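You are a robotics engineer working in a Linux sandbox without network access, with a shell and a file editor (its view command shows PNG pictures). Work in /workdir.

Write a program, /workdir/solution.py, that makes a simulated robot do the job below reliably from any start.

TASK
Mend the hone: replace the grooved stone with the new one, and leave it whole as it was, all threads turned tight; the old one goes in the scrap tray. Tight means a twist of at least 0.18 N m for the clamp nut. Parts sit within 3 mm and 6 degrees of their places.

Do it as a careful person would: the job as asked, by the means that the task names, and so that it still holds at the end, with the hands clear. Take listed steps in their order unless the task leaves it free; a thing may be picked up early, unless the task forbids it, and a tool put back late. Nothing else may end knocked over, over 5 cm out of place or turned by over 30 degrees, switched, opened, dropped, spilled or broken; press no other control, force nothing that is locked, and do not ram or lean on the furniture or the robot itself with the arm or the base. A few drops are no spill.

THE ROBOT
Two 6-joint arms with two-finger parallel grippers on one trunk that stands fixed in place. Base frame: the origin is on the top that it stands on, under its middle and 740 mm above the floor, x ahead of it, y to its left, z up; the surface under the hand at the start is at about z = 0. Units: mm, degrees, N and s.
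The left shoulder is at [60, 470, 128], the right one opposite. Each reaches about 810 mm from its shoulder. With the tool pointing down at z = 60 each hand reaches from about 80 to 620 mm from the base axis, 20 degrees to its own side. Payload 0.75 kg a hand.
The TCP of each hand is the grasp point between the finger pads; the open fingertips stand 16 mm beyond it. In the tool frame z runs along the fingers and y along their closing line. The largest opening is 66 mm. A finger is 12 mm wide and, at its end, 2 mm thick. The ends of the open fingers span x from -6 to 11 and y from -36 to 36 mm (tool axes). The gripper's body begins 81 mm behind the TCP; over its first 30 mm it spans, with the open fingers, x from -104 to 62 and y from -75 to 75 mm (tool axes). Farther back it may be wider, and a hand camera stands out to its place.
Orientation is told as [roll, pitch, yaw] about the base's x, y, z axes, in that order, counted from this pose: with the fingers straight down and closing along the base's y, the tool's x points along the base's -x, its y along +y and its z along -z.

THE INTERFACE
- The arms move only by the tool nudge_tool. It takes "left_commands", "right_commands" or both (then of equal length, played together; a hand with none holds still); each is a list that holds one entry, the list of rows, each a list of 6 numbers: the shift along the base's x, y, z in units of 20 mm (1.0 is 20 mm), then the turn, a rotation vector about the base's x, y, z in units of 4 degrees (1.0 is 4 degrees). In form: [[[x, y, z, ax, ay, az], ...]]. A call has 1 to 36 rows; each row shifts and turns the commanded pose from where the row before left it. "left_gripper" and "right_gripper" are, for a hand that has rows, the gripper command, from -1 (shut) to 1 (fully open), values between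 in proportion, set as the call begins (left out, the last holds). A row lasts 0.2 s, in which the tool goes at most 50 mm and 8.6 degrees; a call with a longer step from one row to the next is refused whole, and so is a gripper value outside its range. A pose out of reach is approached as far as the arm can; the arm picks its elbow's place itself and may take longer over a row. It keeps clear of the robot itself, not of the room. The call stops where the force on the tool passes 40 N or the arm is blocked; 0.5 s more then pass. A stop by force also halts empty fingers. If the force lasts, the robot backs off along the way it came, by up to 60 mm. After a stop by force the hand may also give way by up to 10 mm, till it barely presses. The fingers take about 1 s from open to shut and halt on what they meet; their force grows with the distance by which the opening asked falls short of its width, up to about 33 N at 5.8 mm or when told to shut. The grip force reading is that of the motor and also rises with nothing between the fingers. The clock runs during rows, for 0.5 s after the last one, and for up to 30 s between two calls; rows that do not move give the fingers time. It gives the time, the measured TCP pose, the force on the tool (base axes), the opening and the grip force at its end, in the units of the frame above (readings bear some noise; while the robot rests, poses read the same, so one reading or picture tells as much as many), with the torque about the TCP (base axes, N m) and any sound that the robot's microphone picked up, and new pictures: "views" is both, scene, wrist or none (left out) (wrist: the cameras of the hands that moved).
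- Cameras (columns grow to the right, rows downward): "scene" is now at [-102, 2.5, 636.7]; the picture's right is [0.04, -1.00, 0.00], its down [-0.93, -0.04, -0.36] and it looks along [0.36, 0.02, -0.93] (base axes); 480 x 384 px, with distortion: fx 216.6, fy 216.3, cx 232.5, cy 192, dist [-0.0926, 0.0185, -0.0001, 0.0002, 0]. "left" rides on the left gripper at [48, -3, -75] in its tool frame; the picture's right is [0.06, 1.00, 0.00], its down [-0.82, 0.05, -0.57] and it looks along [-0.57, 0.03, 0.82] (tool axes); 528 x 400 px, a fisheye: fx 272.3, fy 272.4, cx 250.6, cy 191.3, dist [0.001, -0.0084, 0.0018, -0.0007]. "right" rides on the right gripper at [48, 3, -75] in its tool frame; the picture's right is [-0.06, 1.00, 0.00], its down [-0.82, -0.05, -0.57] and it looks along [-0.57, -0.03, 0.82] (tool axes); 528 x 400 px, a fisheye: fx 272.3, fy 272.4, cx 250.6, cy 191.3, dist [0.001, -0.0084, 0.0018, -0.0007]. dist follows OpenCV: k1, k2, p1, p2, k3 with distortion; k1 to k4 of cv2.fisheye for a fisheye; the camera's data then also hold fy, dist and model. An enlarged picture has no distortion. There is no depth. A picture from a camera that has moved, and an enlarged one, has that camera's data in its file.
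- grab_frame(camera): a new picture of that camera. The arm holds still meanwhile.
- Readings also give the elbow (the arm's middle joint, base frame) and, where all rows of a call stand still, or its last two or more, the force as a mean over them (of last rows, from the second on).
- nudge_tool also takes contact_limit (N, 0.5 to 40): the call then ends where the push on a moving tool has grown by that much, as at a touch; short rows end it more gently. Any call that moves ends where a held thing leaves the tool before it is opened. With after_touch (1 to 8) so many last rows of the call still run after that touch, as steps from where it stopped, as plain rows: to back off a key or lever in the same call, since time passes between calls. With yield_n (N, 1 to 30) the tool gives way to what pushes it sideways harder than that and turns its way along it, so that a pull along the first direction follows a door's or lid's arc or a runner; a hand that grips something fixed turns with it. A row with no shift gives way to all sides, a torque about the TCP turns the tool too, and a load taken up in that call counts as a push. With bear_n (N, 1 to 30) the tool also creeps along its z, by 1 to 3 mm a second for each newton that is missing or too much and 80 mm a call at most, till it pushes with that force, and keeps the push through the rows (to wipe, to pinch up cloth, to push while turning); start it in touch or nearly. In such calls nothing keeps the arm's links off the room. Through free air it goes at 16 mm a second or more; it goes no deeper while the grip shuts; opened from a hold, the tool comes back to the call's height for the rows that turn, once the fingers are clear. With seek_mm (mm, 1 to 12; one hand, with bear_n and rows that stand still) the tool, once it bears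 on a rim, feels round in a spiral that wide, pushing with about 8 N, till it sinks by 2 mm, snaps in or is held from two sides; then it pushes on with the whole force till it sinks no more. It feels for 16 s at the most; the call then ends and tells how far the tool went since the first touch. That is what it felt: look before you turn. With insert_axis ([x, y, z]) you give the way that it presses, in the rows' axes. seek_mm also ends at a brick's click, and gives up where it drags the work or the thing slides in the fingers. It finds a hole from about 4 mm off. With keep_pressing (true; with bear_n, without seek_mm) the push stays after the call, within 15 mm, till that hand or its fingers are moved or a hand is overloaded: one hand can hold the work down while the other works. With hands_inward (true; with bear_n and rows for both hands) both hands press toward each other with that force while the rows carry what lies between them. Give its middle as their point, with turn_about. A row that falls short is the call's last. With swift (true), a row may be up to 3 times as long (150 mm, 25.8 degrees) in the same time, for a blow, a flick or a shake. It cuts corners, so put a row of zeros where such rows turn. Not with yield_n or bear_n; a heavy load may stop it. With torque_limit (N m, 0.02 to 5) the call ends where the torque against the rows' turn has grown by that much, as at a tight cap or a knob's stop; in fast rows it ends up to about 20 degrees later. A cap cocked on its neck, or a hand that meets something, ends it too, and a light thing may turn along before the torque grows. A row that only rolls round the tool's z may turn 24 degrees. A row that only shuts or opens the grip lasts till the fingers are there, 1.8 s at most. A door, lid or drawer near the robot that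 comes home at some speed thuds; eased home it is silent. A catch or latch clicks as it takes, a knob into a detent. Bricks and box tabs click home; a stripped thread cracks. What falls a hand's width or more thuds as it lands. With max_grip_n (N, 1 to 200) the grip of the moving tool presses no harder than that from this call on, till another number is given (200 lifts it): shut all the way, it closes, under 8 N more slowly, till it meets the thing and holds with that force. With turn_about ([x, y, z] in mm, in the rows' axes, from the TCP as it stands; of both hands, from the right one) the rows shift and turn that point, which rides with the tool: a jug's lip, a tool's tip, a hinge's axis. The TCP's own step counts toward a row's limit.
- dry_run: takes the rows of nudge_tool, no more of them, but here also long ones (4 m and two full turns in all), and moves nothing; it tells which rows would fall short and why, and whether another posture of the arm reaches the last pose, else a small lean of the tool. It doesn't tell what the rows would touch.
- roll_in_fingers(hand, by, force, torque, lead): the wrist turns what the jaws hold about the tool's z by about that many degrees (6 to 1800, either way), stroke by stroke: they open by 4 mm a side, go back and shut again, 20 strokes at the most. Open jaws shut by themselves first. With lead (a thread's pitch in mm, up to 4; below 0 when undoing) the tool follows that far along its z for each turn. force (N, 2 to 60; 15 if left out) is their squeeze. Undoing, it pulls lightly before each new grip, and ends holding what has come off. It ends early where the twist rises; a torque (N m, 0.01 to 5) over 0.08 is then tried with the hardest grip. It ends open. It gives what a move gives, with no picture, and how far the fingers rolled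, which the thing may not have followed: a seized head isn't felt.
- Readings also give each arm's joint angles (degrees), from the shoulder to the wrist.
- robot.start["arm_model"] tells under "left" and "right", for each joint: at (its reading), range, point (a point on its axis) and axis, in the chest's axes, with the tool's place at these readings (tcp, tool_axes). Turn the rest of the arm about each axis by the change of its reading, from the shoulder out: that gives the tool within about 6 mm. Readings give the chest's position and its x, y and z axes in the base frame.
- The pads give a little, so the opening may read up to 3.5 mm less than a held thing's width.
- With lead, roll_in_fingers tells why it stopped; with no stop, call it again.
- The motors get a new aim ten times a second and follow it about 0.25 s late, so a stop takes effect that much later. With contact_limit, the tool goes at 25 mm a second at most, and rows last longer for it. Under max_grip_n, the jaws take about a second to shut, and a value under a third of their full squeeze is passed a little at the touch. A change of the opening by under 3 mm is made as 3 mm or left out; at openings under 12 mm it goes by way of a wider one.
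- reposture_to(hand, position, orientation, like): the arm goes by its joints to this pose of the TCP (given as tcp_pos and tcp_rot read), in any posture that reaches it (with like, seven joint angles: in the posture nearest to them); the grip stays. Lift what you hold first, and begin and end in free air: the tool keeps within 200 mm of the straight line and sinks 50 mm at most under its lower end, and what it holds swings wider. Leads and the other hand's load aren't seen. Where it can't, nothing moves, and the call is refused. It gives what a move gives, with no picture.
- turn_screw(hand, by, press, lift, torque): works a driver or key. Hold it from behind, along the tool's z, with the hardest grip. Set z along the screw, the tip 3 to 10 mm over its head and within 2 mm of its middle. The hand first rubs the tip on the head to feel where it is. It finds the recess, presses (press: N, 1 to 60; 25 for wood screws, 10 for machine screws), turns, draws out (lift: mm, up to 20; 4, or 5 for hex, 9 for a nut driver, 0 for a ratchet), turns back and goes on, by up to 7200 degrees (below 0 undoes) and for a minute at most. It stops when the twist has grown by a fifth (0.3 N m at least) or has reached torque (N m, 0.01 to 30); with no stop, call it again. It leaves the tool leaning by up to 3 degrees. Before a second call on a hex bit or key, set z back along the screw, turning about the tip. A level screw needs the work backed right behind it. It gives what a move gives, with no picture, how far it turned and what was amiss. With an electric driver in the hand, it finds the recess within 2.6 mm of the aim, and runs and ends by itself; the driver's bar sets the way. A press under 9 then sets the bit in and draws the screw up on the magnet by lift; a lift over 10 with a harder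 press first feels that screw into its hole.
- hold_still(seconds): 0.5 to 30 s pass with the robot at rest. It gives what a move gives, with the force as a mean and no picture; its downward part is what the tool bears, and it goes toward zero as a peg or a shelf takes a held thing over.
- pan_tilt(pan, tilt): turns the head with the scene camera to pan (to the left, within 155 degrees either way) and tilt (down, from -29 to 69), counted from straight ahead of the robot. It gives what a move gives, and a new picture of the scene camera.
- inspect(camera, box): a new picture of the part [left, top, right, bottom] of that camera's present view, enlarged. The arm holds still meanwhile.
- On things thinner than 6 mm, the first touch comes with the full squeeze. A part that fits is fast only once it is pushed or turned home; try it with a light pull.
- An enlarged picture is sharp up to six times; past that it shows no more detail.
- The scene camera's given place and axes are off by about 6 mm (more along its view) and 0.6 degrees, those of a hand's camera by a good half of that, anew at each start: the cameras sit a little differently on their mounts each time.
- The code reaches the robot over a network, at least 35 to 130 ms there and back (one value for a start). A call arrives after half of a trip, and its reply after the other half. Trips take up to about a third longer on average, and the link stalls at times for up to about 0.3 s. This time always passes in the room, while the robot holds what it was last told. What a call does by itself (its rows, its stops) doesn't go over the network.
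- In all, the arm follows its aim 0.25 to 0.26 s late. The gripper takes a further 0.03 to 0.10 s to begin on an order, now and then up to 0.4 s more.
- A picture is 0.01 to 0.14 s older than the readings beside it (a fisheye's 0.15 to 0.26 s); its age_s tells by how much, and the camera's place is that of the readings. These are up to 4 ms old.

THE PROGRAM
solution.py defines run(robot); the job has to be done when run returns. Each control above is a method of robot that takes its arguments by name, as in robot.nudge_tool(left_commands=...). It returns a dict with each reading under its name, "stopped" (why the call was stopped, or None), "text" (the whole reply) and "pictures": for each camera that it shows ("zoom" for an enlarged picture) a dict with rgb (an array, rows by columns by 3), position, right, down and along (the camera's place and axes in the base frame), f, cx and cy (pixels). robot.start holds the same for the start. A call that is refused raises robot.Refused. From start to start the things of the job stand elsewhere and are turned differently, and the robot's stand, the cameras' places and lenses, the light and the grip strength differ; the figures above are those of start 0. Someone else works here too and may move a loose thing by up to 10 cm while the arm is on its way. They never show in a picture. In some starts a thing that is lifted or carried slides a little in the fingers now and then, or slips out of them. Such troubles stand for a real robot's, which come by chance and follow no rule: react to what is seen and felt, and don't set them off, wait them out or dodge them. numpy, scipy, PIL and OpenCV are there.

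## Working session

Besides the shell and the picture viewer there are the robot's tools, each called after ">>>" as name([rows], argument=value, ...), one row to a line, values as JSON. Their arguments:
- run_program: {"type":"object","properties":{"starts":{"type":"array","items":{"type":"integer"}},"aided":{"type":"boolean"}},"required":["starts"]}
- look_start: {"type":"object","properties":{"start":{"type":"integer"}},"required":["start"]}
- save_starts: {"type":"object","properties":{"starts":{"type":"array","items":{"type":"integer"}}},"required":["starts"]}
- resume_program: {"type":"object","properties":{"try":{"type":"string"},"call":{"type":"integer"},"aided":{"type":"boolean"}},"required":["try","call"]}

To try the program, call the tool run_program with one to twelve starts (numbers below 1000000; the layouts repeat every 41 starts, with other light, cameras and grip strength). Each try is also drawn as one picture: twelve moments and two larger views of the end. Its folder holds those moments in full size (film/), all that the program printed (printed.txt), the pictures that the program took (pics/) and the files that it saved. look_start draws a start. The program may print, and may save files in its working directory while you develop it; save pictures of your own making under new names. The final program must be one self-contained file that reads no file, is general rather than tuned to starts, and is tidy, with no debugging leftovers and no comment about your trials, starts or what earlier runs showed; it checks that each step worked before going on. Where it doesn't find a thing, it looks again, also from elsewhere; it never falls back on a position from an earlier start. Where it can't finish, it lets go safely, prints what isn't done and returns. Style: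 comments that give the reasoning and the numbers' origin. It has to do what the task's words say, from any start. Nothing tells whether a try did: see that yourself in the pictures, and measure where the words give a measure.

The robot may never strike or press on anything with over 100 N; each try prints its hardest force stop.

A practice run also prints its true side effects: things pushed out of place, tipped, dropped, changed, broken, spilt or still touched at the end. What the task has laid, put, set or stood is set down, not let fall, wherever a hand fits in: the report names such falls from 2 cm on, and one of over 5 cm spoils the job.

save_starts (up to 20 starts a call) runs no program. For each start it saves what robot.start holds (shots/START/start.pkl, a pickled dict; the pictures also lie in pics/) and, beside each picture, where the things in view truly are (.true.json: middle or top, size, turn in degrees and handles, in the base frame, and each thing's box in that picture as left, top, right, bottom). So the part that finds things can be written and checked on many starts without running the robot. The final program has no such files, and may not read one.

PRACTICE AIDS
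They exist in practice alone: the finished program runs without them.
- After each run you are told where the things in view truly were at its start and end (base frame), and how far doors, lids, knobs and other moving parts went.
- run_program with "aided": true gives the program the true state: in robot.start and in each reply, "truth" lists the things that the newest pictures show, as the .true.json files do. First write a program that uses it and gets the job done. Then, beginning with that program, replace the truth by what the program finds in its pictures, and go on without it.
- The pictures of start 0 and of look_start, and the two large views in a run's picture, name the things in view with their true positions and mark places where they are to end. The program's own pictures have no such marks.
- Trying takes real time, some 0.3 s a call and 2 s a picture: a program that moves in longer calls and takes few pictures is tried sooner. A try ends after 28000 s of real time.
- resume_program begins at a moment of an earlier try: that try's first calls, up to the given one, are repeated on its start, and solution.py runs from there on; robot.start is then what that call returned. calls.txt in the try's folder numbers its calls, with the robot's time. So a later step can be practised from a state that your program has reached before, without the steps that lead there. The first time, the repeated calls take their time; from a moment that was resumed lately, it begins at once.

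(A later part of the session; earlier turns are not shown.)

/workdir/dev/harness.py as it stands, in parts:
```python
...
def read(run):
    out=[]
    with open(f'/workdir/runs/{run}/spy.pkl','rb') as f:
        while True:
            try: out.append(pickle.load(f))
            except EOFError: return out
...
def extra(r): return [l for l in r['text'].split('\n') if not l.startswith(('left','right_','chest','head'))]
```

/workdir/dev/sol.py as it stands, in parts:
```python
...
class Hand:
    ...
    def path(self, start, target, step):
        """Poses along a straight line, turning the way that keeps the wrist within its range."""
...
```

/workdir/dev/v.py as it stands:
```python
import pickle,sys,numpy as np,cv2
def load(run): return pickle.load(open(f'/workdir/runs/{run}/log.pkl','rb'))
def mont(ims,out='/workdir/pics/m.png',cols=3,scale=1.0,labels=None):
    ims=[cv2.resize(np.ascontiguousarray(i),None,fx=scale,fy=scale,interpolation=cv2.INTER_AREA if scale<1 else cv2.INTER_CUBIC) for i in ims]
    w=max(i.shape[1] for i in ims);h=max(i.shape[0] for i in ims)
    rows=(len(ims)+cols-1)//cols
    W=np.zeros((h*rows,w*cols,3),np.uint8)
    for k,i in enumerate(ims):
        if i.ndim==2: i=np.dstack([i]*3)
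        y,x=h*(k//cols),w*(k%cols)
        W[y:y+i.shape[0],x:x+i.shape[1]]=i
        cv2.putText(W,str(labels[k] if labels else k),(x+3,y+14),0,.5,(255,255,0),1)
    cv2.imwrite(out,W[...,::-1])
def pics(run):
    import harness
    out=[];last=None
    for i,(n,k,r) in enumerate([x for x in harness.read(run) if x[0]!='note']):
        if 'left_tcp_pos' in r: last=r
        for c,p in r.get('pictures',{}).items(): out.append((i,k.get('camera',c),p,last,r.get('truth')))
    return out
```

>>> run_program(starts=[0,2,3,4,5,6,8,10], aided=true)

```text
start 0: the program ran to its end; ended at 320 s after 200 calls; force stops 0; side effects: none; picture: runs/032_start0/film.png
truly, at the start (base frame, mm): new stone middle [109.0, 317.0, 13.0], turned 39.0 degrees; stone clamp middle [95.0, -51.0, 45.0], turned -90.0 degrees; clamp nut middle [95.0, -59.0, 59.0], turned -90.0 degrees; grooved stone middle [95.0, 25.0, 25.0], turned -90.0 degrees; tray top [12.0, -238.0, 4.0], turned -98.0 degrees; honing leaflet middle [316.0, -89.0, 133.0], turned -90.0 degrees; scrap tray middle [12.0, -238.0, 13.0], turned -98.0 degrees
truly, at the end (base frame, mm): new stone middle [109.0, 317.0, 13.0], turned 39.0 degrees; stone clamp middle [144.0, -247.0, 7.0], turned -92.0 degrees; clamp nut middle [148.0, -167.0, 7.0], turned 10.0 degrees; grooved stone middle [16.0, -234.0, 17.0], turned -98.0 degrees; tray top [12.0, -237.0, 4.0], turned -98.0 degrees; middling rawhide disc middle [155.0, -700.0, 7.0], turned -90.0 degrees; honing leaflet middle [316.0, -89.0, 133.0], turned -90.0 degrees; scrap tray middle [12.0, -237.0, 13.0], turned -98.0 degrees; wide brass plate middle [65.0, -700.0, 4.0], turned -90.0 degrees
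    search hone 0.87 [102. -60.] -90
    search tray 0.92 [  22. -236.] 84
    search stone 0.96 [118. 320.] 36
    fit 0.81 [ 2.6  0.2 -0.9  0.5  0.1  0.4]
    search hone 0.82 [ 96. -66.] -90
    fit 0.87 [-3.7 -1.8  5.9 -0.2 -2.5 -3.2]
    fit 0.92 [ 0.6  0.3 -0.4  0.1  0.2  0.1]
    fit 0.88 [ 1.2 -0.3 -0.2  0.1  0.  -0. ]
    fit 0.93 [ 0.2  0.1  0.5 -0.1  0.   0.1]
    fit 0.79 [-1.4 -1.   3.7 -0.4  0.5 -0.2]
    search hone 0.92 [ 90. -51.] -90
    fit 0.91 [ 2.1  0.9  2.8 -0.8  1.5  2.2]
    fit 0.91 [-0.5  0.6 -0.1  0.   0.  -0.1]
    fit 0.92 [ 1.2  0.   0.2  0.  -0.2 -0.1]
== state 24 t 41.9 find the things
== state 117 t 190.7 undo the nut
    fit 0.64 [-0.8 -0.2 -1.   0.  -0.   0. ]
    fit 0.65 [-0.7  0.5 -1.   0.3 -0.3 -0.2]
== state 131 t 210.5 set the nut aside
    fit 0.89 [-0.2  0.3 -0.1 -0.   0.   0.1]
    fit 1.00 [ 0.5 -0.2  0.2  0.  -0.3 -0.2]
    fit 1.00 [ 0.1  0.  -0.1 -0.   0.2  0. ]
== state 154 t 245.4 set the clamp aside
    fit 0.82 [-0.4  2.3 -0.6  0.   0.   0.1]
    fit 0.93 [-0.5 -0.1  0.   0.   0.1 -0.2]
    search tray 0.92 [  20. -237.] 84
    fit 0.92 [ 0.6  0.   0.3  0.   0.2 -0. ]
== state 188 t 303.9 scrap the grooved stone
    search stone 0.94 [111. 321.] 36
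    fit 1.00 [ 0.6 -0.4 -3.4  0.1 -0.3  0.2]
    fit 1.00 [-0.3 -0.2  1.3 -0.1  0.  -0. ]
TROUBLE lay the new stone in the fingers do not get down beside the new stone 197
== state 197 t 319.6 trouble

start 2: the program ran to its end; ended at 346 s after 198 calls; force stops 0; side effects: none; picture: runs/032_start2/film.png
truly, at the start (base frame, mm): new stone middle [91.0, 258.0, 13.0], turned -166.0 degrees; stone clamp middle [145.0, -1.0, 45.0], turned -90.0 degrees; clamp nut middle [145.0, -9.0, 59.0], turned -90.0 degrees; grooved stone middle [145.0, 75.0, 25.0], turned -90.0 degrees; tray top [229.0, -163.0, 4.0], turned -78.0 degrees; honing leaflet middle [430.0, 189.0, 133.0], turned -80.0 degrees; scrap tray middle [229.0, -163.0, 13.0], turned -78.0 degrees
truly, at the end (base frame, mm): new stone middle [146.0, 74.0, 25.0], turned -90.0 degrees; stone clamp middle [40.0, -259.0, 7.0], turned -65.0 degrees; clamp nut middle [98.0, -118.0, 7.0], turned 163.0 degrees; grooved stone middle [234.0, -169.0, 17.0], turned -77.0 degrees; tray top [229.0, -163.0, 4.0], turned -78.0 degrees; scrap tray middle [229.0, -163.0, 13.0], turned -78.0 degrees; largest rawhide disc middle [-135.0, -380.0, 7.0], turned -79.0 degrees; honing leaflet middle [430.0, 189.0, 133.0], turned -80.0 degrees
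    search hone 0.86 [146.  -8.] -90
    search tray 0.94 [ 238. -172.] -78
    search stone 0.98 [ 94. 268.] 12
    fit 0.92 [-2.2  2.7  5.  -0.1  0.5  0.1]
    search hone 0.87 [155.  -8.] -84
    fit 0.96 [ 0.2 -0.8  0.   0.3 -0.3 -0.6]
    fit 0.97 [ 0.5 -1.1 -0.3 -0.3 -0.1 -0. ]
    fit 0.94 [ 0.3  0.3 -0.5  0.   0.  -0. ]
    fit 0.94 [-0.   0.1  0.2  0.1 -0.1  0.1]
    fit 0.95 [-0.3  2.   2.3 -0.4  0.2 -0.1]
    search hone 0.93 [143. -11.] -90
    fit 0.92 [ 1.1  0.4  0.6 -1.   0.   0.1]
    fit 0.93 [-0.1  0.6  0.3 -0.1 -0.1 -0.2]
    fit 0.94 [-0.2  0.9  0.5  0.   0.1 -0. ]
== state 24 t 40.1 find the things
== state 88 t 155.5 undo the nut
    fit 0.79 [-0.8 -0.1 -0.3  0.   0.1 -0. ]
== state 102 t 175.7 set the nut aside
    fit 0.91 [ 0.6 -0.4 -1.   0.   0.   0.1]
    fit 1.00 [ 0.1 -0.1  1.1  0.   0.1  0.1]
    fit 1.00 [ 0.1  0.   0.1  0.  -0.1 -0. ]
== state 127 t 214.1 set the clamp aside
    fit 0.90 [-0.4  1.2  0.1 -0.   0.   0.3]
    fit 0.63 [-0.3 -0.   0.4 -0.   0.6 -0.3]
    fit 0.63 [-6.1  0.3  3.6  0.2  4.5 -0.3]
    search tray 0.51 [ 269. -134.] 6
    search tray 0.95 [ 234. -170.] -78
    fit 0.69 [ 0.1 -0.   0.1 -0.  -0.1 -0. ]
    fit 0.70 [ 0.7  0.6 -0.2  0.3 -0.4 -0.3]
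== state 163 t 283.4 scrap the grooved stone
    search stone 0.99 [ 88. 258.] 18
    fit 1.00 [ 2.8 -0.8 -0.2  0.1  0.7  1. ]
    fit 1.00 [-0.5  1.4 -0.1  0.1 -0.5  0.1]
    fit 1.00 [ 0.3 -0.   0.5  0.   0.   0. ]
    fit 1.00 [0.3 0.  0.3 0.  0.1 0. ]
  [182] stopped: stopped in row 3 (left hand): it sank and bears again, or is held from two sides; the commanded pose is now the measured one
    fit 1.00 [ 0.2  0.   0.2 -0.  -1.1  0.1]
off new stone [-0.52 -0.48  0.46  0.06  0.11 -0.08]
    fit 0.91 [-0.1  0.2  0.2 -0.   0.  -0. ]
    fit 1.00 [-0.1 -0.6  0.3 -0.   0.6 -0. ]
stone seen [-0.11 -0.58  0.31 -0.02  0.61 -0.02]
== state 190 t 335.8 lay the new stone in
    search clamp 0.90 [ 116. -204.] -90
    fit 0.99 [ 2.1 -0.3 -0.2  0.  -0.4  0.2]
    fit 0.00 [0. 0. 0. 0. 0. 0.]
    fit 0.00 [ 0.  0.  0. -0. -0. -0.]
TROUBLE put the clamp on the clamp is no longer where it was 195
== state 195 t 346.1 trouble

start 3: the program ran to its end; ended at 267 s after 160 calls; force stops 0; side effects: none; picture: runs/032_start3/film.png
truly, at the start (base frame, mm): new stone middle [274.0, 232.0, 13.0], turned -76.0 degrees; stone clamp middle [145.0, -1.0, 45.0], turned -90.0 degrees; clamp nut middle [145.0, -9.0, 59.0], turned -90.0 degrees; grooved stone middle [145.0, 75.0, 25.0], turned -90.0 degrees; tray top [111.0, -247.0, 4.0], turned -80.0 degrees; honing leaflet middle [462.0, 52.0, 133.0], turned -87.0 degrees; scrap tray middle [111.0, -247.0, 13.0], turned -80.0 degrees
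truly, at the end (base frame, mm): new stone middle [274.0, 232.0, 13.0], turned -76.0 degrees; stone clamp middle [218.0, -115.0, 7.0], turned -87.0 degrees; clamp nut middle [263.0, -11.0, 7.0], turned 8.0 degrees; grooved stone middle [145.0, 75.0, 25.0], turned -90.0 degrees; tray top [111.0, -247.0, 4.0], turned -80.0 degrees; honing leaflet middle [462.0, 52.0, 133.0], turned -87.0 degrees; scrap tray middle [111.0, -247.0, 13.0], turned -80.0 degrees
    search hone 0.81 [142. -12.] -90
    search tray 0.89 [ 114. -244.] -84
    search stone 0.97 [274. 232.] -78
    fit 0.95 [ 0.6 -0.6 -0.5  0.3  0.4  0.2]
    search hone 0.88 [148.  -9.] -84
    fit 0.95 [-2.1 -1.3  2.6 -1.9 -0.6 -0.4]
    fit 0.96 [ 0.8  0.8 -0.  -0.1  0.   0.1]
    fit 0.93 [ 0.7  2.1 -0.5  0.1  0.   0.1]
    fit 0.93 [ 0.9  1.2  0.2 -0.1 -0.3  0.2]
    fit 0.85 [ 2.2 -3.6 -6.2 -0.1 -0.  -0.4]
    search hone 0.91 [148.  -9.] -90
    fit 0.94 [ 0.3 -2.   2.  -0.4  0.5 -2.7]
    fit 0.94 [-0.6  0.5  0.4  0.1 -0.  -0.1]
    fit 0.95 [-0.8  0.6  1.3 -0.   0.2 -0. ]
== state 24 t 39.9 find the things
== state 114 t 203.7 undo the nut
    fit 0.69 [-0.6 -0.1 -2.   0.   0.   0. ]
    fit 0.69 [-0.5  0.5 -1.9  0.3 -0.3 -0.2]
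== state 128 t 223.0 set the nut aside
    fit 0.91 [ 1.  -0.9 -1.9 -0.   0.   0.1]
    fit 1.00 [-0.2 -0.1  1.2  0.  -0.1 -0.2]
    fit 1.00 [ 0.1 -0.   0.   0.   0.1  0. ]
== state 148 t 252.1 set the clamp aside
    fit 0.90 [-0.  -2.6  0.   0.  -0.   0.2]
TROUBLE scrap the grooved stone the fingers do not get down beside the grooved stone 157
== state 157 t 266.6 trouble

start 4: the program ran to its end; ended at 581 s after 364 calls; force stops 0; side effects: none; picture: runs/032_start4/film.png
truly, at the start (base frame, mm): new stone middle [274.0, -413.0, 13.0], turned -154.0 degrees; stone clamp middle [155.0, 1.0, 45.0], turned 90.0 degrees; clamp nut middle [155.0, 9.0, 59.0], turned 90.0 degrees; grooved stone middle [155.0, -75.0, 25.0], turned 90.0 degrees; tray top [50.0, 192.0, 4.0], turned 82.0 degrees; scrap tray middle [50.0, 192.0, 13.0], turned 82.0 degrees
truly, at the end (base frame, mm): new stone middle [155.0, -75.0, 25.0], turned -90.0 degrees; stone clamp middle [155.0, 0.0, 45.0], turned 90.0 degrees; clamp nut middle [155.0, 9.0, 59.0], turned -60.0 degrees; grooved stone middle [55.0, 194.0, 17.0], turned 86.0 degrees; tray top [50.0, 192.0, 4.0], turned 82.0 degrees; largest rawhide disc middle [435.0, 380.0, 7.0], turned 101.0 degrees; steel spacer middle [275.0, 650.0, 4.0], turned 90.0 degrees; wide brass plate middle [185.0, 650.0, 4.0], turned 90.0 degrees; scrap tray middle [50.0, 192.0, 13.0], turned 82.0 degrees; smallest rawhide disc middle [185.0, 740.0, 7.0], turned 90.0 degrees
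91 [297.  29.] 90
    fit 1.00 [-0.1 -1.3  0.3 -0.1 -0.2  0. ]
    fit 1.00 [ 0.   1.1  0.3  0.1  0.2 -0.1]
    fit 1.00 [ 0.1 -0.1  0.  -0.   0.   0.1]
    fit 1.00 [-0. -0. -0.  0. -0. -0.]
    fit 0.75 [ 0.   2.   0.9 -0.   0.  -0.3]
    fit 1.00 [-0.  0.  0. -0. -0.  0.]
    fit 0.76 [ 0.   0.3 -0.2 -0.   0.   0. ]
  [215] stopped: stopped in row 3 (left hand): it sank and bears again, or is held from two sides; the commanded pose is now the measured one
    fit 1.00 [ 0.2  0.   0.1 -0.  -0.8  0.1]
    fit 0.74 [ 0.2  0.7 -0.4  0.   0.   0.1]
off clamp [-0.64 -0.43  0.59 -0.06  0.17 -0.05]
== state 221 t 364.7 put the clamp on
    search nut 0.73 [172. 113.] 90
    fit 1.00 [ 0.2 -1.3 -1.3  0.   0.  -0. ]
    fit 0.96 [ 1.5  1.   3.   0.   0.  -0. ]
    fit 0.75 [-1.6 -0.3 -1.2 -0.   0.3 -0. ]
    fit 0.81 [-0.  -0.  -0.1 -0.   0.1  0. ]
    fit 0.83 [-0.9 -0.1  0.6  0.   0.  -0. ]
    fit 0.81 [-0. -0. -0. -0. -0.  0.]
    fit 0.83 [ 0.2 -0.1 -0.3  0.   0.  -0. ]
    fit 0.81 [ 0.6  0.   0.  -0.  -0.  -0. ]
    fit 0.81 [ 0.1  0.2 -0.1  0.   0.  -0. ]
off nut [-0.15 -0.08  7.84 -0.09  0.19  0.12] in hand [-0.72  0.26  1.79 -0.02 -0.19 -0.  ]
== state 257 t 410.1 start the nut
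stroke 315 False 78.6 24.3 [0.12, -0.03, -0.01]
stroke 629 False 77.4 24.7 [0.07, 0.06, 0.03]
stroke 944 False 75.2 24.3 [0.07, -0.01, 0.04]
stroke 1259 False 75.0 24.7 [0.08, -0.08, 0.02]
stroke 1574 False 74.6 23.9 [0.04, 0.12, -0.01]
stroke 1888 False 73.5 24.7 [0.02, 0.09, 0.0]
  [301] stopped: stopped in row 19 (left hand): the torque grew by the amount asked; the commanded pose is now the measured one
stroke 2086 True 72.5 23.9 [-0.03, 0.07, -0.01]
== state 304 t 513.1 run the nut down
tighten 43 [0.18, 0.16, 0.13, 0.14] 24.7 [0.1, 0.7, -0.6] -0.89
tighten 40 [0.26, 0.22, 0.15, 0.14] 24.7 [0.0, -2.1, 0.7] -0.79
tighten 38 [0.28, 0.25, 0.18, 0.18] 24.7 [-0.9, 0.4, 0.4] -1.49
tighten 34 [0.24, 0.21, 0.14, 0.13] 24.7 [0.0, 2.3, 1.4] -1.18
tighten 31 [0.16, 0.2, 0.13, 0.14] 24.7 [-0.1, -0.4, -0.4] -0.99
tighten 28 [0.15, 0.11, 0.09, 0.11] 24.7 [0.3, 0.2, 0.4] -0.69
tighten 25 [0.09, 0.1, 0.06, 0.09] 24.3 [0.2, 0.0, 0.6] -0.49
tighten 22 [0.14, 0.14, 0.13, 0.14] 24.3 [-0.5, 1.4, -0.2] -0.88
tighten 19 [0.25, 0.2, 0.2, 0.13] 24.3 [-1.0, -0.9, 0.7] -1.28
tighten 17 [0.29, 0.27, 0.24, 0.24] 24.3 [-0.9, -0.1, 0.8] -1.68
tighten 14 [0.34, 0.29, 0.25, 0.27] 24.3 [-0.1, 0.1, 0.1] -1.78
tighten 11 [0.43, 0.36, 0.34, 0.31] 24.3 [-0.4, 0.0, 0.0] -2.08
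== state 364 t 580.6 tighten the nut

start 5: the program ran to its end; ended at 607 s after 367 calls; force stops 0; side effects: none; picture: runs/032_start5/film.png
truly, at the start (base frame, mm): new stone middle [189.0, 319.0, 13.0], turned -133.0 degrees; stone clamp middle [145.0, -1.0, 45.0], turned -90.0 degrees; clamp nut middle [145.0, -9.0, 59.0], turned -90.0 degrees; grooved stone middle [145.0, 75.0, 25.0], turned -90.0 degrees; tray top [99.0, -198.0, 4.0], turned -95.0 degrees; honing leaflet middle [413.0, -68.0, 133.0], turned -104.0 degrees; scrap tray middle [99.0, -198.0, 13.0], turned -95.0 degrees
truly, at the end (base frame, mm): new stone middle [146.0, 75.0, 25.0], turned -90.0 degrees; stone clamp middle [146.0, -1.0, 45.0], turned -90.0 degrees; clamp nut middle [145.0, -9.0, 59.0], turned 151.0 degrees; grooved stone middle [98.0, -195.0, 17.0], turned -94.0 degrees; tray top [99.0, -197.0, 4.0], turned -95.0 degrees; middling rawhide disc middle [205.0, -650.0, 7.0], turned -90.0 degrees; wide brass plate middle [115.0, -650.0, 4.0], turned -90.0 degrees; scrap tray middle [99.0, -197.0, 13.0], turned -95.0 degrees; steel spacer middle [25.0, -650.0, 4.0], turned -90.0 degrees; smallest rawhide disc middle [115.0, -740.0, 7.0], turned -90.0 degrees; honing leaflet middle [413.0, -68.0, 133.0], turned -104.0 degrees
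n
    search clamp 0.94 [ 221. -100.] -90
    fit 1.00 [ 2.6 -1.1  1.8  0.1 -0.5  0.3]
    fit 1.00 [ 1.5  0.4  0.4  0.1  0.3 -0.2]
    fit 1.00 [ 1.3 -0.1  0.3 -0.   0.3 -0.4]
    fit 1.00 [-0.1  0.   0.1  0.  -0.2 -0. ]
    fit 0.83 [ 0.8  0.9  1.1 -0.   0.  -0.3]
    fit 1.00 [-0. -0. -0.  0. -0. -0.]
    fit 0.82 [-0.2  0.3 -0.  -0.   0.  -0. ]
  [216] stopped: stopped in row 3 (right hand): it sank and bears again, or is held from two sides; the commanded pose is now the measured one
    fit 1.00 [ 0.2  0.   0.3  0.  -1.3  0.1]
    fit 0.74 [ 0.8  0.4 -0.  -0.   0.1 -0.1]
off clamp [ 0.26  0.44  1.64  0.17 -0.46 -0.01]
== state 222 t 384.6 put the clamp on
    search nut 0.75 [253. -15.] -90
    fit 1.00 [ 0.3  1.8  1.2 -0.  -0.  -0. ]
    fit 0.90 [2.8 1.  2.3 0.  0.  0. ]
    fit 0.67 [-1.1 -0.2 -1.8  0.  -0.3  0. ]
    fit 0.68 [-0.5 -0.2 -2.2 -0.  -0.7 -0. ]
    fit 0.78 [-0.1 -0.  -0.1 -0.   0.6  0. ]
    fit 0.86 [-1.  -0.4  0.3 -0.   0.   0. ]
    fit 0.75 [ 0.  0.  0. -0.  0.  0.]
    fit 0.86 [ 0.  -0.1  0.1 -0.   0.   0.1]
    fit 0.75 [ 0.2 -0.1  0.   0.  -0.2 -0. ]
    fit 0.85 [ 0.4  0.   0.  -0.   0.  -0.1]
off nut [-0.04 -0.03  8.05 -0.03  0.22  0.27] in hand [-1.03  0.31  3.09 -0.01 -0.1  -0.  ]
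== state 258 t 430.5 start the nut
stroke 315 False 78.0 24.6 [-0.14, 0.14, 0.02]
stroke 629 False 77.4 24.6 [-0.13, 0.1, 0.04]
stroke 944 False 76.4 24.6 [-0.13, 0.19, 0.07]
stroke 1259 False 75.8 24.4 [-0.11, 0.08, 0.03]
stroke 1573 False 74.1 24.8 [-0.04, 0.19, 0.02]
stroke 1888 False 73.6 24.1 [-0.08, 0.14, 0.0]
  [308] stopped: stopped in row 19 (right hand): the torque grew by the amount asked; the commanded pose is now the measured one
stroke 2085 True 72.2 24.8 [0.02, 0.01, -0.03]
== state 311 t 541.9 run the nut down
tighten 43 [0.19, 0.12, 0.13, 0.09] 24.8 [0.7, 2.8, 0.4] -0.63
tighten 40 [0.18, 0.13, 0.13, 0.09] 24.8 [0.7, 3.3, 0.0] -0.82
tighten 38 [0.25, 0.15, 0.17, 0.15] 24.8 [0.2, 1.7, 0.7] -1.43
tighten 34 [0.25, 0.19, 0.17, 0.14] 24.8 [1.8, 2.8, 0.0] -1.33
tighten 31 [0.17, 0.1, 0.08, 0.07] 24.6 [0.7, 0.9, -0.2] -0.63
tighten 28 [0.1, 0.09, 0.09, 0.06] 24.4 [0.8, 0.5, 0.5] -0.63
tighten 25 [0.15, 0.14, 0.09, 0.15] 24.4 [0.6, 0.5, 0.3] -0.93
tighten 22 [0.28, 0.24, 0.21, 0.21] 24.4 [1.1, 0.2, 0.1] -1.12
tighten 20 [0.31, 0.28, 0.23, 0.23] 24.4 [0.6, -0.5, 0.4] -1.53
tighten 17 [0.34, 0.28, 0.27, 0.21] 24.4 [1.1, -1.1, -0.8] -1.72
tighten 14 [0.37, 0.31, 0.29, 0.25] 24.4 [0.3, 0.2, 0.0] -1.92
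== state 367 t 606.7 tighten the nut

start 6: the program ran to its end; ended at 682 s after 429 calls; force stops 0; side effects: none; picture: runs/032_start6/film.png
truly, at the start (base frame, mm): new stone middle [143.0, -305.0, 13.0], turned 167.0 degrees; stone clamp middle [105.0, 51.0, 45.0], turned 90.0 degrees; clamp nut middle [105.0, 59.0, 59.0], turned 90.0 degrees; grooved stone middle [105.0, -25.0, 25.0], turned 90.0 degrees; tray top [34.0, 236.0, 4.0], turned 53.0 degrees; largest rawhide disc middle [385.0, 430.0, 7.0], turned 101.0 degrees; scrap tray middle [34.0, 236.0, 13.0], turned 53.0 degrees
truly, at the end (base frame, mm): new stone middle [105.0, -25.0, 25.0], turned -89.0 degrees; stone clamp middle [105.0, 51.0, 45.0], turned 89.0 degrees; clamp nut middle [105.0, 59.0, 59.0], turned 36.0 degrees; grooved stone middle [45.0, 231.0, 17.0], turned 60.0 degrees; tray top [34.0, 236.0, 4.0], turned 53.0 degrees; largest rawhide disc middle [385.0, 430.0, 7.0], turned 101.0 degrees; steel spacer middle [225.0, 700.0, 4.0], turned 90.0 degrees; scrap tray middle [34.0, 236.0, 13.0], turned 53.0 degrees; wide brass plate middle [135.0, 700.0, 4.0], turned 90.0 degrees; middling rawhide disc middle [45.0, 700.0, 7.0], turned 90.0 degrees
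 [ 1.8  4.4 -0.1  0.1  0.1 -0.5]
    fit 1.00 [-0.9 -0.1  0.1  0.   0.4 -0.1]
    fit 1.00 [-0.1 -0.  -0.   0.  -0.2  0. ]
    fit 0.78 [ 1.   6.6  0.9 -0.   0.  -0.7]
    fit 1.00 [-0.1 -0.  -0.   0.  -0.1  0. ]
    fit 0.78 [-0.7 -0.3  0.2 -0.   0.   0.1]
  [261] stopped: stopped in row 3 (left hand): it sank and bears again, or is held from two sides; the commanded pose is now the measured one
    fit 1.00 [ 0.3  0.   0.3  0.  -1.6  0.1]
    fit 0.75 [ 0.2  2.5 -0.1  0.   0.  -0.1]
off clamp [ 0.23  0.12  0.65 -0.07  0.05 -0.56]
== state 267 t 442.7 put the clamp on
    search nut 0.75 [229.  39.] 105
    fit 1.00 [ 0.9  1.1 -0.5 -0.  -0.  -0. ]
    fit 1.00 [ 3.   4.1  1.5  0.  -0.   0. ]
    fit 0.76 [-0.9 -0.2 -0.6  0.  -0.   0. ]
    fit 0.82 [-0.1 -0.  -0.1  0.   0.6 -0. ]
    fit 0.80 [-0.8 -1.4  0.7 -0.   0.   0.2]
    fit 0.82 [-0.  0. -0.  0.  0. -0.]
    fit 0.84 [ 0.1 -0.2 -0.4 -0.   0.   0. ]
    fit 0.81 [-0.   0.  -0.1  0.   0.3 -0. ]
    fit 0.80 [ 0.2  0.6  0.1 -0.   0.  -0.1]
off nut [-0.07 -0.26  7.42  0.05  0.44  0.14] in hand [-0.76  0.23  1.61  0.02 -0.74 -0.  ]
== state 304 t 488.8 start the nut
stroke 209 False 78.6 24.8 [0.06, 0.04, 0.01]
stroke 418 False 78.0 24.8 [0.17, 0.22, 0.03]
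stroke 628 False 77.3 24.8 [0.11, 0.18, 0.04]
stroke 837 False 75.9 24.8 [0.0, -0.07, 0.04]
stroke 1046 False 75.1 24.7 [-0.01, 0.11, 0.04]
stroke 1256 False 74.6 24.7 [0.07, 0.14, 0.03]
stroke 1465 False 74.6 24.5 [0.11, 0.09, 0.04]
stroke 1674 False 74.3 24.1 [-0.01, 0.13, 0.03]
stroke 1883 False 73.0 24.1 [-0.2, 0.08, 0.07]
stroke 2093 False 72.1 24.1 [-0.22, -0.04, 0.03]
  [375] stopped: stopped in row 6 (left hand): the torque grew by the amount asked; the commanded pose is now the measured one
stroke 2135 True 71.2 24.1 [0.05, 0.06, -0.03]
== state 378 t 622.6 run the nut down
tighten 43 [0.18, 0.14, 0.14, 0.13] 24.7 [0.1, -0.7, 1.1] -1.03
tighten 40 [0.14, 0.13, 0.15, 0.11] 24.7 [0.8, -1.5, 0.6] -0.93
tighten 36 [0.11, 0.08, 0.07, 0.07] 24.5 [-0.6, -0.6, 0.0] -0.53
tighten 34 [0.15, 0.09, 0.12, 0.09] 24.3 [-0.2, 0.7, -0.1] -0.62
tighten 31 [0.27, 0.19, 0.15, 0.15] 24.3 [-0.2, -1.4, 0.2] -1.22
tighten 28 [0.25, 0.21, 0.17, 0.13] 24.1 [0.7, 0.7, -0.2] -1.42
tighten 26 [0.28, 0.26, 0.25, 0.17] 24.3 [-0.8, 0.4, -0.4] -1.61
tighten 23 [0.34, 0.29, 0.26, 0.24] 24.3 [-0.6, 1.0, 0.5] -1.61
tighten 20 [0.34, 0.29, 0.27, 0.22] 24.3 [0.6, -3.2, 0.8] -1.8
tighten 17 [0.39, 0.36, 0.28, 0.3] 24.5 [-1.3, -1.9, 0.2] -2.09
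== state 429 t 681.6 tighten the nut

start 8: the program crashed; ended at 354 s after 206 calls; force stops 0; side effects: hn new is still touched; picture: runs/032_start8/film.png
truly, at the start (base frame, mm): new stone middle [10.0, 279.0, 13.0], turned 66.0 degrees; stone clamp middle [95.0, -51.0, 45.0], turned -90.0 degrees; clamp nut middle [95.0, -59.0, 59.0], turned -90.0 degrees; grooved stone middle [95.0, 25.0, 25.0], turned -90.0 degrees; tray top [171.0, -273.0, 4.0], turned -72.0 degrees; honing leaflet middle [341.0, 73.0, 133.0], turned -97.0 degrees; scrap tray middle [171.0, -273.0, 13.0], turned -72.0 degrees
truly, at the end (base frame, mm): new stone middle [96.0, 25.0, 26.0], turned 90.0 degrees; stone clamp middle [66.0, -159.0, 7.0], turned -94.0 degrees; clamp nut middle [314.0, -223.0, 7.0], turned -70.0 degrees; grooved stone middle [184.0, -283.0, 17.0], turned -70.0 degrees; tray top [171.0, -273.0, 4.0], turned -72.0 degrees; honing leaflet middle [372.0, 71.0, 133.0], turned -89.0 degrees; scrap tray middle [171.0, -273.0, 13.0], turned -72.0 degrees; middling rawhide disc middle [155.0, -700.0, 7.0], turned -90.0 degrees; wide brass plate middle [65.0, -700.0, 4.0], turned -90.0 degrees
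it 0.91 [-0.4  0.4  0.4  0.1  0.1  0.1]
    fit 0.93 [ 0.2 -0.  -0.2 -0.  -0.1 -0.1]
== state 24 t 42.9 find the things
== state 110 t 188.8 undo the nut
    fit 0.85 [ 2.5 -1.   0.2 -0.  -0.  -0. ]
== state 124 t 211.4 set the nut aside
    fit 0.89 [ 0.   0.5  0.1 -0.   0.  -0. ]
    fit 1.00 [-1.  -1.   0.9  0.   0.2  0.3]
    fit 1.00 [ 0.  -0.   0.1  0.   0.1 -0. ]
== state 150 t 252.7 set the clamp aside
    fit 0.85 [-0.7  5.3  1.6 -0.   0.   0. ]
    fit 0.83 [-1.5 -0.9  0.3  0.   0.3  0.1]
    search tray 0.62 [ 175. -283.] -66
    fit 0.75 [ 0.3 -0.   0.   0.   0.2 -0.1]
== state 180 t 307.1 scrap the grooved stone
    search stone 0.98 [  5. 266.] 66
    fit 1.00 [-0.4 -1.2 -2.2 -0.  -0.2 -1.7]
    fit 1.00 [ 2.3  4.   0.6  0.2 -0.2 -0.6]
    fit 1.00 [ 0.2  2.1  0.3  0.   0.1 -0.2]
    fit 1.00 [-0.4 -0.  -0.1  0.  -0.1 -0. ]
  [205] stopped: stopped in row 3 (left hand): it sank and bears again, or is held from two sides; the commanded pose is now the measured one
Traceback (most recent call last):
  File "solution.py", line 6, in run
    try: step()
         ~~~~^^
  File "/workdir/dev/sol.py", line 968, in mount_stone
    self.press_home(hand, part, seat)
    ~~~~~~~~~~~~~~~^^^^^^^^^^^^^^^^^^
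  File "/workdir/dev/sol.py", line 950, in press_home
    hand.seek(10, 3)
    ~~~~~~~~~^^^^^^^
  File "/workdir/dev/sol.py", line 636, in seek
    self.take_aim()
    ~~~~~~~~~~~~~^^
  File "/workdir/dev/sol.py", line 538, in take_aim
    self.job.call("reposture_to", hand=self.name, position=self.read("tcp_pos"),
    ~~~~~~~~~~~~~^^^^^^^^^^^^^^^^^^^^^^^^^^^^^^^^^^^^^^^^^^^^^^^^^^^^^^^^^^^^^^^
  File "/workdir/dev/sol.py", line 702, in call
    self.readings = getattr(self.robot, name)(**arguments)
                    ~~~~~~~~~~~~~~~~~~~~~~~~~^^^^^^^^^^^^^
  File "/workdir/dev/harness.py", line 10, in f
    r=getattr(s._r,name)(**k);s.n+=1
Refused: it found no way there; nothing moved

start 10: the program ran to its end; ended at 415 s after 253 calls; force stops 0; side effects: hn clamp is still touched; picture: runs/032_start10/film.png
truly, at the start (base frame, mm): new stone middle [112.0, 291.0, 13.0], turned 114.0 degrees; stone clamp middle [95.0, -1.0, 45.0], turned -90.0 degrees; clamp nut middle [95.0, -9.0, 59.0], turned -90.0 degrees; grooved stone middle [95.0, 75.0, 25.0], turned -90.0 degrees; tray top [6.0, -175.0, 4.0], turned -64.0 degrees; middling rawhide disc middle [155.0, -650.0, 7.0], turned -90.0 degrees; honing leaflet middle [381.0, 36.0, 133.0], turned -84.0 degrees; wide brass plate middle [65.0, -650.0, 4.0], turned -90.0 degrees
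truly, at the end (base frame, mm): new stone middle [95.0, 74.0, 25.0], turned 90.0 degrees; stone clamp middle [95.0, 0.0, 49.0], turned -90.0 degrees; clamp nut middle [121.0, -114.0, 7.0], turned -62.0 degrees; grooved stone middle [6.0, -169.0, 17.0], turned -64.0 degrees; tray top [6.0, -175.0, 4.0], turned -64.0 degrees; scrap tray middle [6.0, -175.0, 13.0], turned -64.0 degrees; honing leaflet middle [381.0, 36.0, 133.0], turned -84.0 degrees
  0.3  0.2  0.2  0.4]
    search hone 0.86 [ 94. -16.] -84
    fit 0.90 [-5.3 -1.   7.8 -3.2 -2.5 -1.4]
    fit 0.93 [ 2.1  1.8  1.1 -0.2 -0.4  0.1]
    fit 0.94 [-0.3  3.2  0.2  0.2  0.2  0.4]
    fit 0.92 [ 0.4  2.1 -0.   0.1  0.1  0.3]
    fit 0.81 [ 1.8 -1.7  5.8  0.2  0.3 -0.1]
    search hone 0.93 [91. -7.] -90
    fit 0.92 [ 0.5 -1.2  1.  -1.6  0.5 -0.8]
    fit 0.92 [ 0.1  0.6  0.  -0.  -0.1 -0.1]
    fit 0.93 [-0.   1.1 -0.1  0.   0.2 -0.1]
== state 24 t 40.2 find the things
== state 115 t 193.3 undo the nut
    fit 0.69 [ 0.  -0.1 -0.2 -0.   0.2  0. ]
    fit 0.69 [-0.7 -1.5  0.1 -0.6  0.6  0.4]
== state 129 t 214.5 set the nut aside
    fit 0.89 [ 0.  -0.5 -0.1  0.   0.   0.1]
    fit 1.00 [ 1.3 -0.   1.1  0.   0.6  0.6]
    fit 1.00 [-0.6 -0.1 -0.3  0.  -0.7  0.1]
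== state 151 t 247.0 set the clamp aside
    fit 0.89 [-0.2 -0.2 -1.2 -0.   0.   0.5]
    fit 0.59 [-0.4  0.1  1.   0.   0.2 -0.5]
    fit 0.58 [-6.9  0.5  4.6  0.2  4.4 -0.5]
    search tray 0.95 [   7. -166.] -66
    fit 0.61 [-0.1 -0.1 -0.2  0.   0.1 -0.1]
    fit 0.61 [ 0.5 -0.1 -0.5 -0.  -0.3 -0.1]
== state 183 t 304.4 scrap the grooved stone
    search stone 0.98 [ 98. 286.] 120
    fit 1.00 [ 2.2 -0.6 -3.1  0.1 -0.7 -0.6]
    fit 1.00 [ 1.2 -6.7 -0.6 -0.2 -0.3  1.1]
    fit 0.99 [-2.6  0.1 -0.2 -0.  -0.   0.4]
    fit 0.91 [ 0.3 -0.   0.3 -0.   0.2  0. ]
  [210] stopped: stopped in row 3 (left hand): it sank and bears again, or is held from two sides; the commanded pose is now the measured one
    fit 1.00 [ 0.4  0.   0.2 -0.  -1.5  0.1]
off new stone [ 0.51 -1.82  2.15  0.31 -0.65  0.37]
    fit 0.90 [-1.2 -3.2  0.1 -0.  -0.  -0.4]
    fit 1.00 [-0.2  0.6  2.2  0.  -0.5  0.1]
stone seen [-0.18  0.64  2.2   0.02 -0.53  0.07]
== state 218 t 363.6 lay the new stone in
    search clamp 0.92 [201.  -8.] -90
    fit 1.00 [ 2.3  0.1  1.1  0.2 -0.2  0.3]
    fit 1.00 [-0.   1.8  0.5  0.1  0.1 -0.3]
    fit 1.00 [ 0.5 -0.1  0.  -0.   0.1 -0. ]
    fit 1.00 [-0.   0.  -0.1 -0.   0.1 -0. ]
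    fit 0.85 [ 0.4  0.2  1.3 -0.   0.  -0.5]
    fit 1.00 [-0.  0. -0. -0. -0.  0.]
    fit 0.86 [-0.1 -0.  -0.3 -0.   0.  -0. ]
  [246] stopped: stopped in row 3 (right hand): it sank and bears again, or is held from two sides; the commanded pose is now the measured one
    fit 1.00 [ 0.2  0.   0.2  0.  -1.6 -0. ]
    fit 0.71 [-0.2  0.7 -0.2 -0.   0.  -0.1]
off clamp [-0.73 -0.31  4.86  0.17 -0.07 -0.12]
TROUBLE put the clamp on the clamp stops 5 mm short of its seat 250
== state 250 t 413.9 trouble
```

```bash
cd /workdir; cat > dev/calls.py <<'E'
import sys; sys.path.insert(0,'/workdir/dev')
from harness import *
run,a,b,h=sys.argv[1],int(sys.argv[2]),int(sys.argv[3]),sys.argv[4]
off=int(sys.argv[5]) if len(sys.argv)>5 else 0
R=[x for x in read(run) if x[0]!='note']
for i in range(a-off,min(b+1-off,len(R))):
    n,k,r=R[i]
    if f'{h}_tcp_pos' in r:
        rows=np.array(k.get(f'{h}_commands',[[[0]*6]])[0])*[20,20,20,4,4,4]
        print(i+off,n[:5],r['t'],r[f'{h}_tcp_pos'],r[f'{h}_tcp_rot'],'F',r[f'{h}_ft_force'],'w',r[f'{h}_gripper_width'],len(rows),rows.sum(0).round(1),[l for l in extra(r)[1:]] or '')
    else: print(i+off,n,k.get('camera'))
E
python3 dev/calls.py 032_start0 188 197 left; python3 dev/calls.py 032_start3 148 157 right
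```

```text
188 nudge 303.9 [250.3, 430.1, 263.1] [-0.4, -0.9, 0.1] F [0.4, 0.1, -0.3] w 65.9 1 [0 0 0 0 0 0] ["right joints allow a turn about the tool's z of: [160.0, -180.0]"]
189 nudge 311.7 [111.5, 321.1, 114.2] [1.1, -0.3, -144.3] F [0.4, -1.7, -0.2] w 65.9 36 [-137.9 -109.4 -150.1    0.5   -2.4 -144.1] 
190 nudge 312.7 [111.4, 321.3, 114.0] [1.1, -0.3, -144.3] F [0.8, -2.2, 0.5] w 65.9 2 [0. 0. 0. 0. 0. 0.] 
191 grab_frame left
192 nudge 315.0 [109.2, 319.7, 64.6] [-0.9, 0.5, -143.5] F [0.4, -1.9, 0.3] w 65.9 8 [ -2.4  -3.2 -47.8   1.4   0.2   0.5] 
193 nudge 316.2 [108.6, 319.4, 53.8] [-1.0, 0.6, -143.5] F [-0.3, -1.0, 2.0] w 65.9 6 [ -0.3  -1.1 -18.8  -0.5  -0.2  -0.2] 
194 nudge 317.0 [108.6, 319.4, 53.5] [-1.0, 0.6, -143.5] F [0.6, 0.5, 2.1] w 65.9 4 [-0.7  2.  -4.   0.3  0.1 -0.1] 
195 grab_frame left
196 nudge 318.4 [108.6, 319.7, 53.3] [-1.0, 0.5, -144.0] F [0.1, -2.4, 0.8] w 51.8 7 [ -0.7   2.  -26.6   0.1   0.   -0.1] 
197 nudge 319.6 [104.1, 330.4, 56.5] [-4.1, 1.7, -144.0] F [0.4, 0.2, 0.9] w 51.8 7 [-1.7  5.1 -6.5  1.   0.2  0.1] 
148 nudge 252.1 [218.8, -113.0, 58.6] [0.6, -1.0, 90.5] F [0.6, 2.2, 0.7] w 50.6 7 [ 0.  -0.7 35.6 -0.   0.1  0.1] ["right joints allow a turn about the tool's z of: [200.0, -150.0]"]
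149 nudge 256.1 [147.2, 74.0, 104.7] [1.0, -0.1, 87.7] F [-1.1, -5.5, -1.2] w 65.6 17 [-71.5 187.   48.   -0.7   0.7  -2.9] ["right joints allow a turn about the tool's z of: [180.0, -160.0]"]
150 grab_frame right
151 nudge 257.9 [147.2, 73.5, 57.8] [0.9, 0.3, 87.6] F [0.2, -3.5, -0.9] w 52.5 6 [ -1.8   2.3 -42.3  -0.   -0.1   0. ] ["right joints allow a turn about the tool's z of: [180.0, -160.0]"]
152 nudge 259.2 [146.5, 77.3, 65.4] [0.9, -0.4, 87.8] F [-0.3, -0.3, 0.7] w 52.5 4 [-1.4  1.7  3.5  0.3 -0.   0.1] ["right joints allow a turn about the tool's z of: [180.0, -160.0]"]
153 nudge 260.6 [145.1, 77.2, 64.9] [0.9, -0.4, 88.0] F [-0.7, -6.3, 0.5] w 52.5 4 [-0.5 -0.7 -1.4 -0.1  0.  -0. ] ["right joints allow a turn about the tool's z of: [180.0, -160.0]"]
154 nudge 261.9 [145.0, 76.9, 62.1] [0.9, -0.3, 88.0] F [-0.7, -4.6, -0.8] w 52.5 4 [ 0.1 -0.6 -1.1 -0.1  0.  -0.1] ["right joints allow a turn about the tool's z of: [180.0, -160.0]"]
155 nudge 263.3 [145.1, 75.2, 63.1] [0.8, 0.1, 87.7] F [-1.2, -4.8, -1.0] w 52.5 4 [ 0.2 -0.5  0.1 -0.1  0.  -0.1] ["right joints allow a turn about the tool's z of: [180.0, -160.0]"]
156 nudge 265.2 [144.8, 75.2, 30.8] [0.9, 0.6, 87.7] F [-0.8, 1.6, 0.7] w 52.5 7 [ -0.2   1.  -25.4   0.1   0.    0. ] ["right joints allow a turn about the tool's z of: [180.0, -160.0]"]
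157 nudge 266.6 [144.9, 75.9, 32.1] [0.9, 0.4, 87.7] F [1.1, 2.0, -0.9] w 52.5 4 [ 0.1  0.4  4.   0.4 -0.   0. ] ["right joints allow a turn about the tool's z of: [180.0, -160.0]"]
```

```bash
cd /workdir; python3 dev/calls.py 032_start8 181 206 left; python3 dev/calls.py 032_start10 240 250 right
```

```text
181 nudge 314.5 [-1.5, 272.3, 118.9] [2.2, -2.7, -114.3] F [-0.6, -1.4, 0.7] w 66.0 34 [-252.1 -157.5 -142.7   -1.6   -4.5 -113.8] 
182 grab_frame left
183 nudge 316.9 [2.2, 267.4, 73.4] [2.2, -1.1, -115.3] F [-0.2, -0.3, -1.5] w 66.0 8 [  4.   -8.1 -44.7   0.8  -0.6  -1.5] 
184 nudge 318.8 [2.1, 263.0, 55.5] [2.6, -1.9, -115.9] F [0.0, -0.1, -0.1] w 66.0 6 [  0.7  -3.1 -19.4  -0.5   0.1  -0.4] 
185 grab_frame left
186 nudge 320.9 [0.7, 267.6, 29.2] [2.1, -1.5, -116.6] F [-0.9, -0.4, -1.0] w 51.9 7 [ -1.6   3.  -25.4   0.4   0.1  -0.5] 
187 nudge 322.4 [1.5, 267.1, 29.4] [2.4, -1.5, -116.2] F [0.0, -1.4, -1.0] w 51.9 4 [ 0.2 -0.5  0.2 -0.1 -0.1  0.2] 
188 nudge 323.6 [1.4, 267.0, 29.5] [2.4, -1.5, -116.4] F [0.0, 1.6, 2.2] w 35.6 1 [0. 0. 0. 0. 0. 0.] 
189 nudge 327.0 [-0.3, 271.0, 91.3] [2.5, -1.3, -116.4] F [-0.2, 0.0, -1.9] w 35.6 14 [-2.   3.3 63.8 -0.  -0.1 -0.2] 
190 grab_frame left
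191 nudge 331.6 [88.3, 13.9, 74.2] [2.0, -1.5, -92.2] F [0.2, -2.4, -2.1] w 35.6 19 [  90.8 -255.4  -12.    -0.7    0.4   24.2] 
192 nudge 333.0 [87.7, 16.1, 66.6] [2.3, -1.8, -92.1] F [0.1, -3.8, -2.6] w 35.6 4 [-0.1  1.4 -3.7 -0.5 -0.1  0. ] 
193 nudge 334.4 [87.9, 17.7, 66.8] [2.3, -1.4, -92.2] F [0.6, 0.1, -3.1] w 35.6 4 [ 0.2 -0.4  1.8 -0.1  0.1 -0. ] 
194 grab_frame left
195 nudge 336.0 [88.7, 16.1, 67.8] [2.2, -1.9, -92.1] F [-1.1, -4.0, -3.0] w 35.6 4 [ 0.1 -0.6  1.7 -0.4  0.1  0. ] 
196 nudge 337.6 [88.2, 15.2, 72.1] [2.2, -2.5, -92.1] F [-0.1, -2.2, -2.4] w 35.6 4 [-0.2 -0.2  1.3 -0.1  0.  -0. ] 
197 nudge 339.1 [88.4, 16.2, 72.1] [2.2, -2.2, -92.1] F [-1.4, 0.3, -3.1] w 35.6 4 [-0.   0.3 -0.7  0.2  0.  -0. ] 
198 nudge 340.5 [88.1, 16.9, 71.4] [2.2, -2.0, -92.1] F [-0.3, 2.1, -3.3] w 35.6 4 [-0.1 -0.2 -0.7  0.   0.  -0. ] 
199 nudge 341.9 [88.1, 15.7, 69.4] [2.2, -2.0, -92.1] F [-0.1, -0.7, -2.7] w 35.6 4 [ 0.  -0.5 -0.3 -0.1  0.  -0. ] 
200 nudge 343.3 [88.3, 15.2, 70.0] [2.2, -2.1, -92.1] F [-0.1, -1.3, -3.2] w 35.6 4 [ 0.   0.   0.5 -0.1  0.  -0. ] 
201 nudge 345.1 [88.2, 14.7, 60.3] [2.2, -2.3, -92.1] F [0.2, -2.0, -2.6] w 35.6 6 [  0.4  -0.5 -10.8  -0.    0.   -0. ] 
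202 nudge 346.6 [88.7, 13.8, 53.9] [2.1, -2.0, -92.1] F [1.3, 2.7, -3.0] w 35.6 4 [ 0.3 -2.5 -5.1  0.1  0.  -0. ] 
203 nudge 348.0 [88.7, 13.3, 55.7] [2.1, -2.0, -92.1] F [-0.3, 2.1, -2.8] w 35.6 4 [-0.  -0.5  0.4 -0.1 -0.  -0. ] 
204 nudge 349.6 [89.0, 13.4, 55.6] [2.1, -1.9, -92.4] F [-0.7, 4.4, -4.2] w 35.6 4 [-0.  -0.3 -0.4 -0.1 -0.  -0. ] 
205 nudge 354.2 [88.3, 13.5, 41.2] [2.1, -2.8, -92.3] F [-0.6, 0.9, -0.3] w 35.6 3 [0. 0. 0. 0. 0. 0.] ['the left tool went since the first touch: [-0.9, 0.1, -9.0]', 'stopped in row 3 (left hand): it sank and bears again, or is held from two sides; the commanded pose is now the measured one']
240 nudge 399.4 [95.0, 0.7, 85.3] [1.3, 0.3, 88.8] F [-0.1, -3.0, -1.3] w 35.5 4 [-0.3 -0.3  0.5 -0.1  0.   0. ] ["right joints allow a turn about the tool's z of: [180.0, -170.0]"]
241 nudge 400.9 [94.0, 0.9, 85.5] [1.4, 0.3, 89.2] F [0.3, 0.1, -0.2] w 35.5 4 [-0.3  0.4  0.2  0.1  0.   0.1] ["right joints allow a turn about the tool's z of: [180.0, -170.0]"]
242 inspect right
243 inspect right
244 nudge 402.5 [93.7, 2.7, 85.6] [1.5, -0.2, 88.9] F [0.4, 1.4, -2.0] w 35.5 4 [ 0.2  0.4 -0.1  0.2 -0.  -0.2] ["right joints allow a turn about the tool's z of: [180.0, -170.0]"]
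245 nudge 403.9 [94.5, 1.8, 85.6] [1.2, 0.0, 88.9] F [-0.2, -2.2, -1.4] w 35.5 4 [ 0.3 -0.4 -0.  -0.1 -0.1 -0. ] ["right joints allow a turn about the tool's z of: [180.0, -170.0]"]
246 nudge 411.7 [94.1, 1.0, 58.2] [1.2, -1.8, 88.9] F [-0.7, -0.9, -0.9] w 35.5 3 [0. 0. 0. 0. 0. 0.] ["right joints allow a turn about the tool's z of: [180.0, -70.0]", 'the right tool went since the first touch: [-0.8, -3.7, -23.3]', 'stopped in row 3 (right hand): it sank and bears again, or is held from two sides; the commanded pose is now the measured one']
247 repos 412.5 [94.1, 1.0, 58.2] [1.2, -1.8, 88.9] F [-0.2, -1.0, 7.4] w 35.5 1 [0 0 0 0 0 0] 
248 nudge 413.9 [94.2, 2.4, 62.1] [1.2, -1.6, 88.6] F [-0.3, -5.8, -1.6] w 35.5 4 [ 1.2  7.  13.4  1.8 -0.2 -0.4] ["right joints allow a turn about the tool's z of: [180.0, -70.0]"]
249 inspect right
250 inspect right
```

```bash
cd /workdir; cat > /tmp/a.py <<'E'
import sys; sys.path.insert(0,'/workdir/dev')
from v import *
ims=[];L=[]
for run,idx in (('032_start0',(191,195,198)),('032_start2',(192,195,196)),('032_start10',(218-2,249,250))):
    P=pics(run)
    for j in idx:
        p=min(P,key=lambda p:abs(p[0]-j));ims.append(p[2]['rgb']);L.append(f'{run} {p[0]}')
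mont(ims,cols=3,scale=.8,labels=L)
E
python3 /tmp/a.py; python3 - <<'E'
import sys; sys.path.insert(0,'/workdir/dev')
from harness import *
R=[x for x in read('032_start0') if x[0]!='note']
for i in range(189,198): 
    r=R[i][2]
    if 'left_joint angles' in r: print(i,r['left_joint angles'])
print(R[0][2]['arm_model']['left']['range'])
E
```

```text
189 [71.0, -36.9, 0.0, 144.3, -0.1, 71.5, -73.2]
190 [71.0, -36.9, 0.0, 144.3, -0.1, 71.5, -73.2]
192 [72.2, -29.5, 0.0, 150.4, -0.3, 60.0, -71.2]
193 [72.4, -27.6, 0.0, 151.6, -0.3, 57.2, -71.0]
194 [72.4, -27.6, 0.0, 151.7, -0.3, 57.1, -71.0]
196 [72.4, -27.6, 0.0, 151.8, -0.3, 56.9, -71.5]
197 [72.8, -28.1, 0.0, 151.5, -0.4, 61.0, -70.9]
[[-175.0, 175.0], [-104.0, 70.0], [0.0, 0.0], [2.0, 178.0], [-175.0, 175.0], [-105.0, 126.0], [-175.0, 175.0]]
```

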